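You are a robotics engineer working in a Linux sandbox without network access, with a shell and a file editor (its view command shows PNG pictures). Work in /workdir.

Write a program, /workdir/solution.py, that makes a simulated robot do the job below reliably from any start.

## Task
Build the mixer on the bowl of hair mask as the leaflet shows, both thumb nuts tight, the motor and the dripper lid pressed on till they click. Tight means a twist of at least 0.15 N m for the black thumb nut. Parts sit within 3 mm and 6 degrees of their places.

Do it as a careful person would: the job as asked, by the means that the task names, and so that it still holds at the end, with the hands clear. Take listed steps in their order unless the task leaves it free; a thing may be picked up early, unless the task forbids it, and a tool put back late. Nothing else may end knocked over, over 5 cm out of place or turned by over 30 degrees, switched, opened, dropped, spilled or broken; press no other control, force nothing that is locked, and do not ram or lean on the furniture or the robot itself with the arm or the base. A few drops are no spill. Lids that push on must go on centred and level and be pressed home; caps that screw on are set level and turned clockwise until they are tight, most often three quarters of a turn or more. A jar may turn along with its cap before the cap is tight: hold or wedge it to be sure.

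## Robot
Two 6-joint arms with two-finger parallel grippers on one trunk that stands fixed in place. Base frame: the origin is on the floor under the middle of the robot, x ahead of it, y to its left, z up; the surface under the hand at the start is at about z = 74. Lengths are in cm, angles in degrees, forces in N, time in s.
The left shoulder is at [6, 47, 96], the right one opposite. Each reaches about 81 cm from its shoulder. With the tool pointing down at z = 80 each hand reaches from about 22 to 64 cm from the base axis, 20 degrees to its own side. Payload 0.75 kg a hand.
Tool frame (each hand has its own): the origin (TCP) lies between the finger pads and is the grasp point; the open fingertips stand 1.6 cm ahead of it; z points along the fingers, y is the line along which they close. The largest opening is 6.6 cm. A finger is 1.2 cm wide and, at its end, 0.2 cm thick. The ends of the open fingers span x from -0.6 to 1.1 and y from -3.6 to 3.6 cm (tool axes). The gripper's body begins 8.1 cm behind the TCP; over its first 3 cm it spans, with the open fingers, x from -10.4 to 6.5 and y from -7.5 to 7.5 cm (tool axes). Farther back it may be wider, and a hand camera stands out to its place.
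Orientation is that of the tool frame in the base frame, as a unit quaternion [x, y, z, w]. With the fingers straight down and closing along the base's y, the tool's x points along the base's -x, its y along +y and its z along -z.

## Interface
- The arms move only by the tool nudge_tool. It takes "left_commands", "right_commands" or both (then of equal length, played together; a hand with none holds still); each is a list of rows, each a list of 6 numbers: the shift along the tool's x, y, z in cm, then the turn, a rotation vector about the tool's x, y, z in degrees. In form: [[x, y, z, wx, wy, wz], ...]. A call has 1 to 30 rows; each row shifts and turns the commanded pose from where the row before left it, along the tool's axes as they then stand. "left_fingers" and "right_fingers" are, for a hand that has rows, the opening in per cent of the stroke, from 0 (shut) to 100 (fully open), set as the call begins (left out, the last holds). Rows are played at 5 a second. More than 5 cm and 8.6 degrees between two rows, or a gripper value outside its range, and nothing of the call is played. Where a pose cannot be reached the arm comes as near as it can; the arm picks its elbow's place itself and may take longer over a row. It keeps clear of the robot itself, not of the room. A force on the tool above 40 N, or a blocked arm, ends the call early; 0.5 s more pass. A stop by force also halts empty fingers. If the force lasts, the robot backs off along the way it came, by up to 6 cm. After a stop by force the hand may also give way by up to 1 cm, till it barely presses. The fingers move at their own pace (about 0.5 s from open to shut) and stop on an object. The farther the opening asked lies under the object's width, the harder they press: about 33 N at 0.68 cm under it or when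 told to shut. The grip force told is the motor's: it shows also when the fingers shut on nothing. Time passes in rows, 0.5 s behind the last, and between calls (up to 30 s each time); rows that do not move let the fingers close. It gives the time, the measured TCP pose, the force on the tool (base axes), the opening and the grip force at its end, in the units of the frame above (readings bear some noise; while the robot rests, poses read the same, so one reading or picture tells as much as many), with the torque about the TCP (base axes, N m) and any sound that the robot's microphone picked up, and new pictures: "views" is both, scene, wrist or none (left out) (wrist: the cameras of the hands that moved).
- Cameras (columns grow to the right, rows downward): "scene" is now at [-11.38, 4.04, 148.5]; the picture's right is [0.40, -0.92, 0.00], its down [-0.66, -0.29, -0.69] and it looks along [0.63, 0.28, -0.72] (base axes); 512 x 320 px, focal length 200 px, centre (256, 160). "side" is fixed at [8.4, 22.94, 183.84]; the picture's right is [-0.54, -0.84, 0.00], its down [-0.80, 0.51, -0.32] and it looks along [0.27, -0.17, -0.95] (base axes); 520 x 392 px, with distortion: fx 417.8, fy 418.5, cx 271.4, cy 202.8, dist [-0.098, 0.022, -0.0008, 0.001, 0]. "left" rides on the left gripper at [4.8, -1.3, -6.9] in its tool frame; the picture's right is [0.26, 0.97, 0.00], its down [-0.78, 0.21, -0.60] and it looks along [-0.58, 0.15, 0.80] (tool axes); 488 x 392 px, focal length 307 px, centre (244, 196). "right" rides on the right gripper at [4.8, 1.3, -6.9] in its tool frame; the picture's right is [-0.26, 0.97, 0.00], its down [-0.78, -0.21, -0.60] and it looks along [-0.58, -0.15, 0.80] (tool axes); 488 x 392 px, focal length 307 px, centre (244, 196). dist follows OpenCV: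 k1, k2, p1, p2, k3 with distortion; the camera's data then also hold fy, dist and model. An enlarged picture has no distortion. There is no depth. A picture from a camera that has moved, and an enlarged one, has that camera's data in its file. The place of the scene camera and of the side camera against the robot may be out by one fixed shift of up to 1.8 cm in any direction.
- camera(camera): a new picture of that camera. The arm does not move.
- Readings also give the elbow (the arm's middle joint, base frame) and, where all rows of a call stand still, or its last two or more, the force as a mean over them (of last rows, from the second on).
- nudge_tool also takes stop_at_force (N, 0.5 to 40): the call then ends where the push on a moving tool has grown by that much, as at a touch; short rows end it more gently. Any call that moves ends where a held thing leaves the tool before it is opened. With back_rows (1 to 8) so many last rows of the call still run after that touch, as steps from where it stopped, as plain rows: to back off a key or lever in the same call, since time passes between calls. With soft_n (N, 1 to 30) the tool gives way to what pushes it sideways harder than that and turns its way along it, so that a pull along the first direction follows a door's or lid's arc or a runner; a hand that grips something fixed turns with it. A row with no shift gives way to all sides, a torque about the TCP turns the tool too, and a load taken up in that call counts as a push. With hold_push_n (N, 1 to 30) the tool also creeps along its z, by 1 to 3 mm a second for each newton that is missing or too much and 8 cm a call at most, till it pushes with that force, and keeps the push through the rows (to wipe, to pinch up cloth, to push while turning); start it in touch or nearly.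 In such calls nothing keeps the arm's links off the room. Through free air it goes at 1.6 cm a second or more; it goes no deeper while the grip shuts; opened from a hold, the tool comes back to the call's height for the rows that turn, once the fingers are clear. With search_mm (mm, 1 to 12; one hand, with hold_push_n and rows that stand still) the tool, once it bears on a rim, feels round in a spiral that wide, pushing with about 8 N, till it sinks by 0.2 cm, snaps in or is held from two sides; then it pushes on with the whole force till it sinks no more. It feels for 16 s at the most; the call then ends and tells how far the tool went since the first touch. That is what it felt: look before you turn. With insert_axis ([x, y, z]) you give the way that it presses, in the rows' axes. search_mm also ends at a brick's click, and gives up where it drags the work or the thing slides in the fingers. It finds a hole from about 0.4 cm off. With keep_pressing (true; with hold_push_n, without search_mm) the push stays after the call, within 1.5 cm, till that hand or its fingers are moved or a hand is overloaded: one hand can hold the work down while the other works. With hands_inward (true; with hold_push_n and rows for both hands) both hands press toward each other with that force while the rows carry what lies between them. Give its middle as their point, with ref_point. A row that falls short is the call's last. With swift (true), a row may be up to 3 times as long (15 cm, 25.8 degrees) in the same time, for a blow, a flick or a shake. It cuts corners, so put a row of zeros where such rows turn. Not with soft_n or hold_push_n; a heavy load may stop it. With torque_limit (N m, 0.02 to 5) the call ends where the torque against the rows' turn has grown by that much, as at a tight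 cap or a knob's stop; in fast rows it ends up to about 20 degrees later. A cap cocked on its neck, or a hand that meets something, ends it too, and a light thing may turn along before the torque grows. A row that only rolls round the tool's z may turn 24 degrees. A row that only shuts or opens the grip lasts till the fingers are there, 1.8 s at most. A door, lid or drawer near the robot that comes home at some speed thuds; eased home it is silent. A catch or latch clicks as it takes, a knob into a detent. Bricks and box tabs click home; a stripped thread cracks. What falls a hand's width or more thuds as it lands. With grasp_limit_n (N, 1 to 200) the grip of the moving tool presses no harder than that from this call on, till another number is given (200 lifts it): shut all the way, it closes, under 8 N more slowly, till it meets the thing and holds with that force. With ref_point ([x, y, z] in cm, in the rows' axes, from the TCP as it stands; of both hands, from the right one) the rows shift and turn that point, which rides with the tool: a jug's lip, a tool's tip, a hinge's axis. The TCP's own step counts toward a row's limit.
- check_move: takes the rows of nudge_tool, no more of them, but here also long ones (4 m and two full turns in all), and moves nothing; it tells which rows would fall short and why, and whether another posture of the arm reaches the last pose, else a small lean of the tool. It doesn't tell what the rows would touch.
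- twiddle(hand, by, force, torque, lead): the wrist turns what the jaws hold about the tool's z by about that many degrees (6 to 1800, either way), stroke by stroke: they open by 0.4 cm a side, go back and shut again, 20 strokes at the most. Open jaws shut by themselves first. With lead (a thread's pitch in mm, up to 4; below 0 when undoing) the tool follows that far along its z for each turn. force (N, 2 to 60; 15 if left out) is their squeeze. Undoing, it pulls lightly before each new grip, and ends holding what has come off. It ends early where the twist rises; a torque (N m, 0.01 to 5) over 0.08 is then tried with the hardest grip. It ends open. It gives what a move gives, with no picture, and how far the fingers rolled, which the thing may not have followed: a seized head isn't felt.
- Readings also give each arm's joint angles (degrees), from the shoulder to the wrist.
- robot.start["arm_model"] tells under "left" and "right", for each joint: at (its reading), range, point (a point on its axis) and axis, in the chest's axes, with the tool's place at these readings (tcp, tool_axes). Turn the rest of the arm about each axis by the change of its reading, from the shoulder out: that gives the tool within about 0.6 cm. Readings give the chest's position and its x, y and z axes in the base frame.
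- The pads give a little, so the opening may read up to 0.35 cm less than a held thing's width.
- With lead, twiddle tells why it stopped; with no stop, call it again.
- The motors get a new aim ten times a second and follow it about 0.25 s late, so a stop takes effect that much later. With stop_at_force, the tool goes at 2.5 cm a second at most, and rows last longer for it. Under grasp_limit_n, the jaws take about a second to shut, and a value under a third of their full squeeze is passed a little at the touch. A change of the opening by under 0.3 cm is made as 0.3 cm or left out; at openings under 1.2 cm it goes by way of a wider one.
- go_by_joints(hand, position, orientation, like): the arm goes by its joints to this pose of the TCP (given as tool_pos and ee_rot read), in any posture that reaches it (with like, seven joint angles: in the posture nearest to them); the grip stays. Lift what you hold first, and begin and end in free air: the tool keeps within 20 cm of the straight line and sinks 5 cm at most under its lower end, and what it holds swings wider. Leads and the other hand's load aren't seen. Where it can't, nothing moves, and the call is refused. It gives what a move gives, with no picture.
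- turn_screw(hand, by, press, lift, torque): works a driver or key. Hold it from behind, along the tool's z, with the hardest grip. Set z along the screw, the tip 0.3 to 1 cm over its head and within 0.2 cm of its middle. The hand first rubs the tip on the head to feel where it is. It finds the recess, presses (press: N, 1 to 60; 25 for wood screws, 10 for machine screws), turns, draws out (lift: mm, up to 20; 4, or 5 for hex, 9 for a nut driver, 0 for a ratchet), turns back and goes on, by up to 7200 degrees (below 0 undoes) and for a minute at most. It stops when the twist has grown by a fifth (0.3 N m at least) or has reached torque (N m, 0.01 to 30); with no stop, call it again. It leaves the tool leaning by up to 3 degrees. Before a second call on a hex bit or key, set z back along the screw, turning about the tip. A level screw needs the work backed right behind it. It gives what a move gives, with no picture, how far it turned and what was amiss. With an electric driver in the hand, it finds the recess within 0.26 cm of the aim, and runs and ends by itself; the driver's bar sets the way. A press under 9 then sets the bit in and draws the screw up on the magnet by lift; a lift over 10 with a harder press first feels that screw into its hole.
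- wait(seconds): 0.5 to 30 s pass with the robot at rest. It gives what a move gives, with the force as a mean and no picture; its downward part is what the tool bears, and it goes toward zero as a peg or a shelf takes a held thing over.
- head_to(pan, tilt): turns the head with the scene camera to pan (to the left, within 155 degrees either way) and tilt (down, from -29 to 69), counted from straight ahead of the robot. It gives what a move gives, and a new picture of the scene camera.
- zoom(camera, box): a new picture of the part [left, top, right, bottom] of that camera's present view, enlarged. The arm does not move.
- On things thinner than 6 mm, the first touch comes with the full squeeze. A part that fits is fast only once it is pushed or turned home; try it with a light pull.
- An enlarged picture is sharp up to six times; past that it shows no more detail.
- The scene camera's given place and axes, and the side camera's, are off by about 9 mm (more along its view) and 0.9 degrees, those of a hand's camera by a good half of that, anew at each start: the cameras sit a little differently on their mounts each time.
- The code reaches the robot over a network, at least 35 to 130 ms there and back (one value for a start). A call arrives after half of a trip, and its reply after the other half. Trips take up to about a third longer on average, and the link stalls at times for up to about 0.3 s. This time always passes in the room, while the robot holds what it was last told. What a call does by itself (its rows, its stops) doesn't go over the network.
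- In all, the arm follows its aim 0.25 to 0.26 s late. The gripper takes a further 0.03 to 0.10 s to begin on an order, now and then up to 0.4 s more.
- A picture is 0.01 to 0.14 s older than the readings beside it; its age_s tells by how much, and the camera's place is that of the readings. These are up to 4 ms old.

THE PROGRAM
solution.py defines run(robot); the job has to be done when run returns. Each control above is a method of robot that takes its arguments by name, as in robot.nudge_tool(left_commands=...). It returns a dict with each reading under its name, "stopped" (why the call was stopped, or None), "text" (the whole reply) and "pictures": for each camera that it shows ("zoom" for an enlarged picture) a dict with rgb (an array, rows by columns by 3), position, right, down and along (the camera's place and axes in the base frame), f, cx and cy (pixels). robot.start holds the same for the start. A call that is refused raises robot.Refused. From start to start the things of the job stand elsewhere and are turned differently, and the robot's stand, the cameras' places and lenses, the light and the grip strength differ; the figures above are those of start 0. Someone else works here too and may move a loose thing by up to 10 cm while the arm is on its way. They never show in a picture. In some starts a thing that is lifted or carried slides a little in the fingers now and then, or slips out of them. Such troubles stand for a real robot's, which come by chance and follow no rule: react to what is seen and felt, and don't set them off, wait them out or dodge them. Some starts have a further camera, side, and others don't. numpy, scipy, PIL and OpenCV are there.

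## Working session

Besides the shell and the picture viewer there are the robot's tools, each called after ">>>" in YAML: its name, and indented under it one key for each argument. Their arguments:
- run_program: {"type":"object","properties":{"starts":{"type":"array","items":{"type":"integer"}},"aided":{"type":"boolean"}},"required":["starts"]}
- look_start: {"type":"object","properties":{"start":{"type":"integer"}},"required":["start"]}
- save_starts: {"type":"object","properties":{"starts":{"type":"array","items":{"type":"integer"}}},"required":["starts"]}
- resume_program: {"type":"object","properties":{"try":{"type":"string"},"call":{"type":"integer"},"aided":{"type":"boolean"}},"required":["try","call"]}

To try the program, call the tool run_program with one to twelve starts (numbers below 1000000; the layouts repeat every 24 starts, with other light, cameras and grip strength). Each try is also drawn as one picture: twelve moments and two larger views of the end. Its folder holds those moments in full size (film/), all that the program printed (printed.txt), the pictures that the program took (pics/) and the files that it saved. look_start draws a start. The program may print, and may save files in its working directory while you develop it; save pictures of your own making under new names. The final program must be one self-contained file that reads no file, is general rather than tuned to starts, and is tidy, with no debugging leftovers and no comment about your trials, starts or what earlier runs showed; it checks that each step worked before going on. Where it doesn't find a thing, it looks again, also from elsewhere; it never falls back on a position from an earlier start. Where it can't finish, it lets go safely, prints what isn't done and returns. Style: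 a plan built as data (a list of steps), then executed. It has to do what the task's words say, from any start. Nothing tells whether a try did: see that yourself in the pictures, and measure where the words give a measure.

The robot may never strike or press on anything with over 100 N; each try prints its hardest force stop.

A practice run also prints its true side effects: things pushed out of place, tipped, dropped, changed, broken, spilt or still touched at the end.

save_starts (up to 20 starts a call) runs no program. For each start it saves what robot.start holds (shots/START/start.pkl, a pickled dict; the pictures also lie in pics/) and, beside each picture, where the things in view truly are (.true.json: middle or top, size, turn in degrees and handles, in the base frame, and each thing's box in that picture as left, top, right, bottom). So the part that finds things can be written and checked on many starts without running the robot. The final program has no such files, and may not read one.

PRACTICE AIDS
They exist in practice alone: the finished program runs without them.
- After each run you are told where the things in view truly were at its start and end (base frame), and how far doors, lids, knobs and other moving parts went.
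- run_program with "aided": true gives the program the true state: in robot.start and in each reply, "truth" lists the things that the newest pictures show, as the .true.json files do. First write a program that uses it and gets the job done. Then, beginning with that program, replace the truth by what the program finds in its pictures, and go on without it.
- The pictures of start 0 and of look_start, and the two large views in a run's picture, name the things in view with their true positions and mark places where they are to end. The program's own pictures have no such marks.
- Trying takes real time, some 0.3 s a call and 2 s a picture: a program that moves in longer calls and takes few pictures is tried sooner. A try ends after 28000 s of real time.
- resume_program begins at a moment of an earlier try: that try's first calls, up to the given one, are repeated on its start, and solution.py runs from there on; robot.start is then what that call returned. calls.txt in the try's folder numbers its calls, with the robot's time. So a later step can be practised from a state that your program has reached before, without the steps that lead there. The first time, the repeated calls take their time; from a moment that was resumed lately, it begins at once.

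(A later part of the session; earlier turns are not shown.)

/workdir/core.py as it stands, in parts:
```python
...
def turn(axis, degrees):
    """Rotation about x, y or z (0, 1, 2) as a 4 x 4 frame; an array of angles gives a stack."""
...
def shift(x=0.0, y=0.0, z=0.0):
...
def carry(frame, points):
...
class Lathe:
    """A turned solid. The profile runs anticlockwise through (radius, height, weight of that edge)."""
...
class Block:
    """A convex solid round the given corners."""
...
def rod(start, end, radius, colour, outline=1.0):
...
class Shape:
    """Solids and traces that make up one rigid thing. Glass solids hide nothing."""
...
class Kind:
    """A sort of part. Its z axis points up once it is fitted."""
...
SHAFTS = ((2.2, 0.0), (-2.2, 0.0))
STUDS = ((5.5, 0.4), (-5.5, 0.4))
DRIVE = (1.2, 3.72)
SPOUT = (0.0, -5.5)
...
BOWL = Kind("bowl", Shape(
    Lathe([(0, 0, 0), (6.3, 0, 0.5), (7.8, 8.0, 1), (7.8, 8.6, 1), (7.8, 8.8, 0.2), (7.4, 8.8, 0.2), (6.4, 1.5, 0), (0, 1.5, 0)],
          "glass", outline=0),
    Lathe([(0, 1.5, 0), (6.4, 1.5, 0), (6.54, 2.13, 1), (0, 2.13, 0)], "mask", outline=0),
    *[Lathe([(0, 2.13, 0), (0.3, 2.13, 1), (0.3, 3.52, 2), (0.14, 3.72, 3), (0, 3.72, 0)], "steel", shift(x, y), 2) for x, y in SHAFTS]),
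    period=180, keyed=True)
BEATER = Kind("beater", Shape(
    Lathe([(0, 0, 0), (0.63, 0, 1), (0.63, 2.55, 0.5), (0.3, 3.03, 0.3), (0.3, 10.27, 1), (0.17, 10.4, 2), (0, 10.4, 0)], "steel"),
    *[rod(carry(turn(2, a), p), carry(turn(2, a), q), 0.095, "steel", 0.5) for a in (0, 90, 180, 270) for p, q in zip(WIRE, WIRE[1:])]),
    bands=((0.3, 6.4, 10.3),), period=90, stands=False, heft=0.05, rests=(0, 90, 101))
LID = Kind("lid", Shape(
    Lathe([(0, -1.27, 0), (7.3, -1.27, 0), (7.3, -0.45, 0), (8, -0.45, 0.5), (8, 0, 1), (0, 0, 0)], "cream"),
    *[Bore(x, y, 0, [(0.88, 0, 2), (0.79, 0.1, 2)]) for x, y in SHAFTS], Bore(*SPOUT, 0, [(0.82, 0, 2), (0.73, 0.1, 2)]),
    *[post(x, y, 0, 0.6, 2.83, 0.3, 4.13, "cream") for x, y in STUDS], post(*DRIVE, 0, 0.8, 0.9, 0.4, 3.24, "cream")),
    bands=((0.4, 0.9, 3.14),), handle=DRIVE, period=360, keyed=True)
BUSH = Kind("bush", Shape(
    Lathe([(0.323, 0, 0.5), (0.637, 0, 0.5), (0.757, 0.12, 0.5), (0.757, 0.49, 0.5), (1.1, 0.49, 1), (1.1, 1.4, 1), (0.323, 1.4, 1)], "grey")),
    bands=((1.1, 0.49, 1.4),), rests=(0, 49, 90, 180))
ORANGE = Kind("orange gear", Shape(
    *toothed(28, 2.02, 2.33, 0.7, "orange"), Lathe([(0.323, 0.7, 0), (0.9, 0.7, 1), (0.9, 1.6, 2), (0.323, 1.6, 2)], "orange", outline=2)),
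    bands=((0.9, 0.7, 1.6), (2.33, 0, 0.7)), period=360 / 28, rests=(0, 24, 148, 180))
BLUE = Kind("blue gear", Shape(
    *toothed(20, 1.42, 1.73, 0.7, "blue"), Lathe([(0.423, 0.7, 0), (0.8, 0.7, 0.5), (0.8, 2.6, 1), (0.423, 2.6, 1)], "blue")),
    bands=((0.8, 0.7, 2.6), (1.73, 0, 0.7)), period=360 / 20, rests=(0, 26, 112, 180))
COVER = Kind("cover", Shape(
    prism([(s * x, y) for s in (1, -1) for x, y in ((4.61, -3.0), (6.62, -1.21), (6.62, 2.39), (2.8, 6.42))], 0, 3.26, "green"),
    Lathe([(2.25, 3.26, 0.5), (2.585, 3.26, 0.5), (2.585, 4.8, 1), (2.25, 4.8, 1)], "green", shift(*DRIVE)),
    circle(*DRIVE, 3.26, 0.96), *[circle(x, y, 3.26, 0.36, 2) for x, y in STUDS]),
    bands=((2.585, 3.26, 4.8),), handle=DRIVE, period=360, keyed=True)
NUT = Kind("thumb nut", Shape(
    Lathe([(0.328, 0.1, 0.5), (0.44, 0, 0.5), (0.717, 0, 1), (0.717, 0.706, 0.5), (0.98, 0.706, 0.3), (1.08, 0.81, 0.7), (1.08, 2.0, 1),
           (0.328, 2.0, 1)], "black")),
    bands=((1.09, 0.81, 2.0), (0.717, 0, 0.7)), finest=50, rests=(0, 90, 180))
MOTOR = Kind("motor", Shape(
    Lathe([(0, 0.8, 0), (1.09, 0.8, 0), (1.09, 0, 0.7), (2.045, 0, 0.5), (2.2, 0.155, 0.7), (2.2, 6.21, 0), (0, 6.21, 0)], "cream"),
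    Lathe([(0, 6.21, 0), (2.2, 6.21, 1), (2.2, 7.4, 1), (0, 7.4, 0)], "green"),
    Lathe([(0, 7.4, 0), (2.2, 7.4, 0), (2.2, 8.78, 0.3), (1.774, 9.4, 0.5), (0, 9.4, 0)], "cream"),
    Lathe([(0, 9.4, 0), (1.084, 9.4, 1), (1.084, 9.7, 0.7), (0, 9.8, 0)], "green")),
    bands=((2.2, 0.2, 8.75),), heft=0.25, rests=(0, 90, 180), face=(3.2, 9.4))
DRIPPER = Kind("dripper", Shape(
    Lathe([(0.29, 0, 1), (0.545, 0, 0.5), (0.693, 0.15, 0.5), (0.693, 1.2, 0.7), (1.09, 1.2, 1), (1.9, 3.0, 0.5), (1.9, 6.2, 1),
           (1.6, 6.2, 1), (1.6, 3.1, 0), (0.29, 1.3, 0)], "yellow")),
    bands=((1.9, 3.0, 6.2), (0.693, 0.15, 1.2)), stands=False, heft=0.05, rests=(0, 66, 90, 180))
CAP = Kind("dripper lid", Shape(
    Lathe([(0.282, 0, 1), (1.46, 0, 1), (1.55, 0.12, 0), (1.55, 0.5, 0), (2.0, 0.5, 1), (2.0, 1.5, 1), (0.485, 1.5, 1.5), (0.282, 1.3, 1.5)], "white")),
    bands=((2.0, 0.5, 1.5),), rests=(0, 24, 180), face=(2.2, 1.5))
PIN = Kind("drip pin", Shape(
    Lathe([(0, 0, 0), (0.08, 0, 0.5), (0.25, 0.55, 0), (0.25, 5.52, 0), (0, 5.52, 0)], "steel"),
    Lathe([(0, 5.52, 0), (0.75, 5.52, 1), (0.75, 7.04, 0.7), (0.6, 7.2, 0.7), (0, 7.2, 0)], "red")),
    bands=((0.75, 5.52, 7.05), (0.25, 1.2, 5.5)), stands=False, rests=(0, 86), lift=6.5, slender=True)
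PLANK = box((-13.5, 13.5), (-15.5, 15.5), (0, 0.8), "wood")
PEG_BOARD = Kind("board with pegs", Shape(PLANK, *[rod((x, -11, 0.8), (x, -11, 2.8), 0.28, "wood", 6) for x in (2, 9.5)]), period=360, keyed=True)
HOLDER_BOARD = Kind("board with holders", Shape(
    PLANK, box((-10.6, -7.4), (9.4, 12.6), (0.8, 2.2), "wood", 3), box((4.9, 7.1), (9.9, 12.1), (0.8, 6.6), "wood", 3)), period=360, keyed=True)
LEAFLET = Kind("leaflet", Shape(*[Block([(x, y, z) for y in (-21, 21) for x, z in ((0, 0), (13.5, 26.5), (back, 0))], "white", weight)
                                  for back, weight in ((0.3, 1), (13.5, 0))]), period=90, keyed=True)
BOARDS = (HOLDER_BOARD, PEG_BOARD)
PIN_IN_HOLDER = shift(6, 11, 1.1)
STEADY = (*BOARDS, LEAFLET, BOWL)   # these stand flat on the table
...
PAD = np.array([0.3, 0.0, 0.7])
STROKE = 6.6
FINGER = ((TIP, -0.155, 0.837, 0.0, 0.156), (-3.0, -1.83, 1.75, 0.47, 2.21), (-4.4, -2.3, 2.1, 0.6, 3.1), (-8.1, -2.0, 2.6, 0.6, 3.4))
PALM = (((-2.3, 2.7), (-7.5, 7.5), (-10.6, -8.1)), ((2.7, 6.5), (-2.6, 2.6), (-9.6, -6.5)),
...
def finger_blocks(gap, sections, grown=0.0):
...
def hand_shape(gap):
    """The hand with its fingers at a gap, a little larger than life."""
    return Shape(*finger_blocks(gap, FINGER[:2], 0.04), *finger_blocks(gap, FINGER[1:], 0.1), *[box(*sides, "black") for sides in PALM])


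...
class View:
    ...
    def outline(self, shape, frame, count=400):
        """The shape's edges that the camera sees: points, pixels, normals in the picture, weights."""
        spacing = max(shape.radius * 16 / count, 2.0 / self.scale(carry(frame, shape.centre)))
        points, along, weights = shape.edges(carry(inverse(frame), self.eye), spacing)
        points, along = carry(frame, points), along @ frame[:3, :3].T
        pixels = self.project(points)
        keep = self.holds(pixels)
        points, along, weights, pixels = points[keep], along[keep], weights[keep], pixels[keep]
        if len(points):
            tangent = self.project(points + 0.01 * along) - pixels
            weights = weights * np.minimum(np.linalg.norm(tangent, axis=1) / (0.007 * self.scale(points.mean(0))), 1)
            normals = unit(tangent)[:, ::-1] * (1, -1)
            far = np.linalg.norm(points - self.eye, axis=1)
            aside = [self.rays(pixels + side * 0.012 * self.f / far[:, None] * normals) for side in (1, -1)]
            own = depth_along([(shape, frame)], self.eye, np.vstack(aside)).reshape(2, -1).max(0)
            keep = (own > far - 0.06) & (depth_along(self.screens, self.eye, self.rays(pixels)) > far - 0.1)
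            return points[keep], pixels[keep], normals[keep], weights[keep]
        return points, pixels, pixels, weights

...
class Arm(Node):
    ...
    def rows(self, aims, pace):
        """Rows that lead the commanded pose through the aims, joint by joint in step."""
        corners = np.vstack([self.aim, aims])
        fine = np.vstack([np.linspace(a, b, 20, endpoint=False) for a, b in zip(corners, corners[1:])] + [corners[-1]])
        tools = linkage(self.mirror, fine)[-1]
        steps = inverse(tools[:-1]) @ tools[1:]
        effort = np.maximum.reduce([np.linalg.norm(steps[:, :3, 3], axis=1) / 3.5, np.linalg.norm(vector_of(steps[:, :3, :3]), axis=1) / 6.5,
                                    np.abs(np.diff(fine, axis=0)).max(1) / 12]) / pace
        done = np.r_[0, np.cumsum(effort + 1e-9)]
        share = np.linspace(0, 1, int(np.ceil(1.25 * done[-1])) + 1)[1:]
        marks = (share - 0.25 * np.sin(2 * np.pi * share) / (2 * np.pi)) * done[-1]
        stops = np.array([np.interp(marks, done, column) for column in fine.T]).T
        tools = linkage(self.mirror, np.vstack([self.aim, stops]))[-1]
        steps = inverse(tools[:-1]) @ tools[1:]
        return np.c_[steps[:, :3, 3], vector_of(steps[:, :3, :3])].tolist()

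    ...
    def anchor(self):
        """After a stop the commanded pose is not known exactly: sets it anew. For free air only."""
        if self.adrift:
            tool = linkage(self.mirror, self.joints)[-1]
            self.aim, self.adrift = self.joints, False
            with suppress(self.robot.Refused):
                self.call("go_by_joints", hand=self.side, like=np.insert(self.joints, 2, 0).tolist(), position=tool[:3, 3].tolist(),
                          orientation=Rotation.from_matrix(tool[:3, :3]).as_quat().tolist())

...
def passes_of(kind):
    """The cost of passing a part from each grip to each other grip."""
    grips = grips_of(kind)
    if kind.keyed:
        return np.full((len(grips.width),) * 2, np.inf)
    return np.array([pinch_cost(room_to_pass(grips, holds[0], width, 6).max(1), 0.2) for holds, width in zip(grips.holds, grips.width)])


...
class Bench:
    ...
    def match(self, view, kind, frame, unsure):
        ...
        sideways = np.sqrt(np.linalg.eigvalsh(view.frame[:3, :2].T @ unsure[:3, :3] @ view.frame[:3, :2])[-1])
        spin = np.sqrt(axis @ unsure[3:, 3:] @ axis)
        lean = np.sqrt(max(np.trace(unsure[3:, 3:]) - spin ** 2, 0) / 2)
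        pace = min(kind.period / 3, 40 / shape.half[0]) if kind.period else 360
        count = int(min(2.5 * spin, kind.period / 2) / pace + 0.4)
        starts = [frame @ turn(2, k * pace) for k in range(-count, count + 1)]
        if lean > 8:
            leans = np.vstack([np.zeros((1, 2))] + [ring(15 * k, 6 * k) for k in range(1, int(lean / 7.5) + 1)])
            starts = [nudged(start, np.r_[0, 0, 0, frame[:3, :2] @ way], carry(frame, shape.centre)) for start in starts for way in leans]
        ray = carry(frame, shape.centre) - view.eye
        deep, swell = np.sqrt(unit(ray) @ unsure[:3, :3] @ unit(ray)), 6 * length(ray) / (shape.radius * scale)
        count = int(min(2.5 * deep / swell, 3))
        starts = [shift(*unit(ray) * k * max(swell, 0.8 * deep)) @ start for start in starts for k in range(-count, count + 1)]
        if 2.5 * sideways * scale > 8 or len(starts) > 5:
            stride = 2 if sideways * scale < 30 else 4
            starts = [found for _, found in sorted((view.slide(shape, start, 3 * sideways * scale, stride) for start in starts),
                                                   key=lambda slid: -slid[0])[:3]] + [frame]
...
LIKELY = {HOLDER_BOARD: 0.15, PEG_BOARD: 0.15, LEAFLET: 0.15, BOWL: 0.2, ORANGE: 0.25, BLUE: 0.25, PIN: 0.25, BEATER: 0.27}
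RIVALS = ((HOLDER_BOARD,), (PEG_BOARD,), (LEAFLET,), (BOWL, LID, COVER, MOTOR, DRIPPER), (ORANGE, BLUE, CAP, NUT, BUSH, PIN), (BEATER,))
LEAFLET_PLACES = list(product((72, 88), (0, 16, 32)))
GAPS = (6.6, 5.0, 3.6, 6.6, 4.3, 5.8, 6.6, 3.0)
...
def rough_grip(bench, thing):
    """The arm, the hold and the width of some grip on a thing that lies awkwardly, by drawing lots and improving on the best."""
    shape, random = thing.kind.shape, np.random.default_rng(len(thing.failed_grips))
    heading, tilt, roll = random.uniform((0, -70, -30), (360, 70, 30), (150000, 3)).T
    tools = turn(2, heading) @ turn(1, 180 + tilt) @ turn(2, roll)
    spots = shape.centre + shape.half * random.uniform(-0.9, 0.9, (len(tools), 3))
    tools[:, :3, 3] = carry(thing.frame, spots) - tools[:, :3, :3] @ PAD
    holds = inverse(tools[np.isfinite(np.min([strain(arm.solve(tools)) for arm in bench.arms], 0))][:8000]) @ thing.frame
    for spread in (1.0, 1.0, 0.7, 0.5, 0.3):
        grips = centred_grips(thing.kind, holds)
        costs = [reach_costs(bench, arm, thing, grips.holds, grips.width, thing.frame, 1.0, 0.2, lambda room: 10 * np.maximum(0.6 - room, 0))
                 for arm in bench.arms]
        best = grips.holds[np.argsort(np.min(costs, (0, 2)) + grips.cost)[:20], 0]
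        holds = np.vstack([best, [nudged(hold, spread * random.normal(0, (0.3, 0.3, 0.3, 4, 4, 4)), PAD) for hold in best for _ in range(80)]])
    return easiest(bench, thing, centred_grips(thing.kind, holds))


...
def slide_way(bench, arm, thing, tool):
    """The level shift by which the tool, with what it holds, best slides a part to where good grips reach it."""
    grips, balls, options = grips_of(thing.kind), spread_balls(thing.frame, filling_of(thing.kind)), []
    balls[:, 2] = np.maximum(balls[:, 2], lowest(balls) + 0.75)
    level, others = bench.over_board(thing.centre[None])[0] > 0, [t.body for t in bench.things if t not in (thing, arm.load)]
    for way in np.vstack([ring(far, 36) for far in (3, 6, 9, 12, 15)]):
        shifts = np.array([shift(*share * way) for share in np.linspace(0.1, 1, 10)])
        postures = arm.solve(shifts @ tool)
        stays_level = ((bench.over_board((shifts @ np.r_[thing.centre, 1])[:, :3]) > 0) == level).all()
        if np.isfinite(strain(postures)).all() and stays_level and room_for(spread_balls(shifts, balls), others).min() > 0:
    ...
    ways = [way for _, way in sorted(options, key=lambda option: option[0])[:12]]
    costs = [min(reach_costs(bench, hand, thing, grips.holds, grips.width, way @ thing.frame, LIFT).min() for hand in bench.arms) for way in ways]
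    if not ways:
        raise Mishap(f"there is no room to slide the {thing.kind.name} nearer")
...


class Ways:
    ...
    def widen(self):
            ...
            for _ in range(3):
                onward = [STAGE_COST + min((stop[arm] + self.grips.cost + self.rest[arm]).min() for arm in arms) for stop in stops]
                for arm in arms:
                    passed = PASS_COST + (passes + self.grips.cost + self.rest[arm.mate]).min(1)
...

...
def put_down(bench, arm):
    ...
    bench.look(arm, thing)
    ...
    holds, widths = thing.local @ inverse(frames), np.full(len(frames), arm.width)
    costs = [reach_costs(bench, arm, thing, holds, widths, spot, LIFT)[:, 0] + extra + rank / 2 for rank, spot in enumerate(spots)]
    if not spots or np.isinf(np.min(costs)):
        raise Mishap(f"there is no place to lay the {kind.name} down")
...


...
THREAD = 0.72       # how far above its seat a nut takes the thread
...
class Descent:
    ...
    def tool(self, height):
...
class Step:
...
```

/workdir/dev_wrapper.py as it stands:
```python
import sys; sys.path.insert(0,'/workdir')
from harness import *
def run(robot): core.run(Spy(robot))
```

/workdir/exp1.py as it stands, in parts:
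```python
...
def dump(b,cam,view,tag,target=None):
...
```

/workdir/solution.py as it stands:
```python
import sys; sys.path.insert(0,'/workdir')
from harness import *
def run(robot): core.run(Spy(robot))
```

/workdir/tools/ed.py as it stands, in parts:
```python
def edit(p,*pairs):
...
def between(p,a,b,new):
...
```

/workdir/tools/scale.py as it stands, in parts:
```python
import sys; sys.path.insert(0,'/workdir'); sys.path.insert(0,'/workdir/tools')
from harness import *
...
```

```bash
cd /workdir && cp core.py /tmp/core_a.py && python3 - <<'E'
import sys; sys.path.insert(0,'/workdir/tools')
from ed import edit,between
edit('src/c_parts.py',
('"steel", shift(x, y), 2) for x, y in SHAFTS]),\n    period','"steel", shift(x, y), 2)\n      for x, y in SHAFTS]),\n    period'),
('(0.3, 10.27, 1), (0.17, 10.4, 2), (0, 10.4, 0)], "steel"),','(0.3, 10.27, 1), (0.17, 10.4, 2), (0, 10.4, 0)],\n          "steel"),'),
('0.095, "steel", 0.5) for a in','0.095, "steel", 0.5)\n      for a in'),
('(1.1, 0.49, 1), (1.1, 1.4, 1), (0.323, 1.4, 1)], "grey")),','(1.1, 0.49, 1), (1.1, 1.4, 1),\n           (0.323, 1.4, 1)], "grey")),'),
('0.7, "orange"), Lathe(','0.7, "orange"),\n    Lathe('),
('0.7, "blue"), Lathe(','0.7, "blue"),\n    Lathe('),
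('(1.08, 0.81, 0.7), (1.08, 2.0, 1),\n           (0.328','(1.08, 0.81, 0.7),\n           (1.08, 2.0, 1), (0.328'),
('(2.2, 6.21, 0), (0, 6.21, 0)], "cream"),','(2.2, 6.21, 0), (0, 6.21, 0)],\n          "cream"),'),
('(2.0, 1.5, 1), (0.485, 1.5, 1.5), (0.282, 1.3, 1.5)], "white")),','(2.0, 1.5, 1), (0.485, 1.5, 1.5),\n           (0.282, 1.3, 1.5)], "white")),'),
('Kind("board with pegs", Shape(PLANK, *[rod((x, -11, 0.8), (x, -11, 2.8), 0.28, "wood", 6) for x in (2, 9.5)]), period','Kind("board with pegs", Shape(\n    PLANK, *[rod((x, -11, 0.8), (x, -11, 2.8), 0.28, "wood", 6) for x in (2, 9.5)]),\n    period'),
('(0.8, 6.6), "wood", 3)), period','(0.8, 6.6), "wood", 3)),\n    period'),
('Shape(*[Block([(x, y, z) for y in (-21, 21) for x, z in ((0, 0), (13.5, 26.5), (back, 0))], "white", weight)\n                                  for back, weight in ((0.3, 1), (13.5, 0))]), period','Shape(\n    *[Block([(x, y, z) for y in (-21, 21) for x, z in ((0, 0), (13.5, 26.5), (back, 0))], "white", weight)\n      for back, weight in ((0.3, 1), (13.5, 0))]),\n    period'),
('(-3.0, -1.83, 1.75, 0.47, 2.21), (-4.4','(-3.0, -1.83, 1.75, 0.47, 2.21),   # sections: z, then from and to in x and in y\n          (-4.4'),
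('*finger_blocks(gap, FINGER[1:], 0.1), *[box','*finger_blocks(gap, FINGER[1:], 0.1),\n                 *[box'))
edit('src/f_arm.py',
('axis=1) / 3.5, np.linalg','axis=1) / 3.5,\n                                    np.linalg'),
('like=np.insert(self.joints, 2, 0).tolist(), position=tool[:3, 3].tolist(),\n                          orientation','like=np.insert(self.joints, 2, 0).tolist(),\n                          position=tool[:3, 3].tolist(), orientation'))
edit('src/g_grips.py',('6).max(1), 0.2) for holds','6).max(1), 0.2)\n                     for holds'))
edit('src/h_table.py',('carry(frame, shape.centre)) for start in starts for way','carry(frame, shape.centre))\n                      for start in starts for way'))
edit('src/h_takestock.py',('(LEAFLET,), (BOWL, LID, COVER, MOTOR, DRIPPER), (ORANGE','(LEAFLET,), (BOWL, LID, COVER, MOTOR, DRIPPER),\n          (ORANGE'))
edit('src/i_ways.py',
('1.0, 0.2, lambda room: 10 * np.maximum(0.6 - room, 0))\n                 for arm in bench.arms]','1.0, 0.2,\n                             lambda room: 10 * np.maximum(0.6 - room, 0)) for arm in bench.arms]'),
('4, 4, 4)), PAD) for hold','4, 4, 4)), PAD)\n                                  for hold'),
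('for hand in bench.arms) for way in ways]','for hand in bench.arms)\n             for way in ways]'),
('for arm in arms) for stop in stops]','for arm in arms)\n                          for stop in stops]'))
edit('src/j_hands.py',('+ extra + rank / 2 for rank','+ extra + rank / 2\n             for rank'))
E
python3 tools/build.py; python3 -c "
import ast
print(ast.dump(ast.parse(open('/tmp/core_a.py').read()))==ast.dump(ast.parse(open('/workdir/core.py').read())))"
python3 - <<'E'
import sys; sys.path.insert(0,'/workdir/tools')
from ed import edit,between
between('src/m_job.py','PLAN = [','\n\ndef take_back','''PLAN = [
    Step("survey of the bench", survey, tries=3),
    Step("bowl within reach", draw_bowl_near, tries=1, vital=False),
    *[Step(f"beater {n}", mount, "bowl", BEATER, (shift(*xy, 1.3),), entry=2.5) for n, xy in enumerate(SHAFTS, 1)],
    Step("bowl within reach, with the beaters out of its way", draw_bowl_near, tries=3, vital=False),
    Step("lid", mount, "bowl", LID, (shift(z=9.3), shift(z=9.3) @ turn(2, 180)), entry=3.8),
    *[Step(f"bush {n}", mount, "lid", BUSH, (shift(*xy, -0.49),), entry=3.0, guide=f"beater {n}")
      for n, xy in enumerate(SHAFTS, 1)],
    *[Step(f"orange gear {n}", mount, "lid", ORANGE, (shift(*xy, 0.91),), entry=1.6, guide=f"beater {n}")
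      for n, xy in enumerate(SHAFTS, 1)],
    Step("blue gear", mount, "lid", BLUE, (shift(*DRIVE, 0.9),), entry=2.4),
    Step("cover", mount, "lid", COVER, (shift(),), entry=4.2, proud=0.1),
    Step("thumb nut 1", mount, "lid", NUT, (shift(*STUDS[0], 3.26),), entry=0.9, finish=start_nut, proud=THREAD, slant=5),
    Step("thumb nut 1 tight", tighten_nut, "thumb nut 1", tries=4),
    Step("thumb nut 2", mount, "lid", NUT, (shift(*STUDS[1], 3.26),), entry=0.9, finish=start_nut, proud=THREAD, slant=5),
    Step("thumb nut 2 tight", tighten_nut, "thumb nut 2", tries=4),
    Step("thumb nut 1 still tight", tighten_nut, "thumb nut 1", tries=3, vital=False),
    Step("lid square on the bowl", square_lid, "cover", tries=2, vital=False),
    Step("motor", mount, "cover", MOTOR, (shift(*DRIVE, 3.26),), entry=1.6, finish=snap_on, proud=0.2, slant=50),
    Step("motor clicked", press_home, "motor", tries=2, vital=False),
    Step("dripper", mount, "lid", DRIPPER, (shift(*SPOUT, -1.2),), entry=1.2),
    Step("dripper lid", mount, "dripper", CAP, (shift(z=5.7),), entry=0.5, finish=snap_on, proud=0.2, slant=50),
    Step("dripper lid clicked", press_home, "dripper lid", tries=2, vital=False),
    Step("drip pin", mount, "dripper lid", PIN, (shift(z=1.5 - 5.52),), entry=5.6, slant=95, slides=3.3),
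    Step("lid still square", square_lid, "motor", tries=2, vital=False),
]
''')
E
python3 tools/build.py; python3 tools/lint.py; python3 - <<'E'
import importlib.util,numpy as np
def load(p,n):
    s=importlib.util.spec_from_file_location(n,p); m=importlib.util.module_from_spec(s); import sys; sys.modules[n]=m; s.loader.exec_module(m); return m
a,b=load('/tmp/core_a.py','a'),load('/workdir/core.py','b')
f=lambda s:[(k,getattr(v,'__name__',None) or getattr(v,'name',None) or np.array(v).tolist()) for k,v in vars(s).items()]
print([f(x) for x in a.PLAN]==[f(x) for x in b.PLAN])
E
python3 /tmp/t5.py > /tmp/t5_after.txt; diff /tmp/t5_before.txt /tmp/t5_after.txt && echo same; python3 /tmp/t3.py | tail -3
```

```text
True
unused run
local unused survey step
local unused draw_bowl_near step
undefined set()
lines 2834 {120: 74, 130: 0, 140: 0, 145: 0, 150: 0}
True
same
86 right -30 [0.02 0.   1.38] dir [ 0.36 -0.35 -0.87] [ 40.  52.  57. -27.  72. -84.]
87 right -30 [0.02 0.   1.38] dir [ 0.13  0.48 -0.87] [ 22.  53.  57.  26.  54. 113.]
56 right -30 [0.02 0.   1.38] dir [ 0.16  0.47 -0.87] [ 28.  53.  55.  24.  51. 121.]
```

```bash
cd /workdir && cp -r src src_054 && cp dev_wrapper.py solution.py && rm -rf src_041 src_042 src_054pre && df -h /workdir | tail -1
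```

```text
/dev/vda        252G  8.0G   74G  10% /
```

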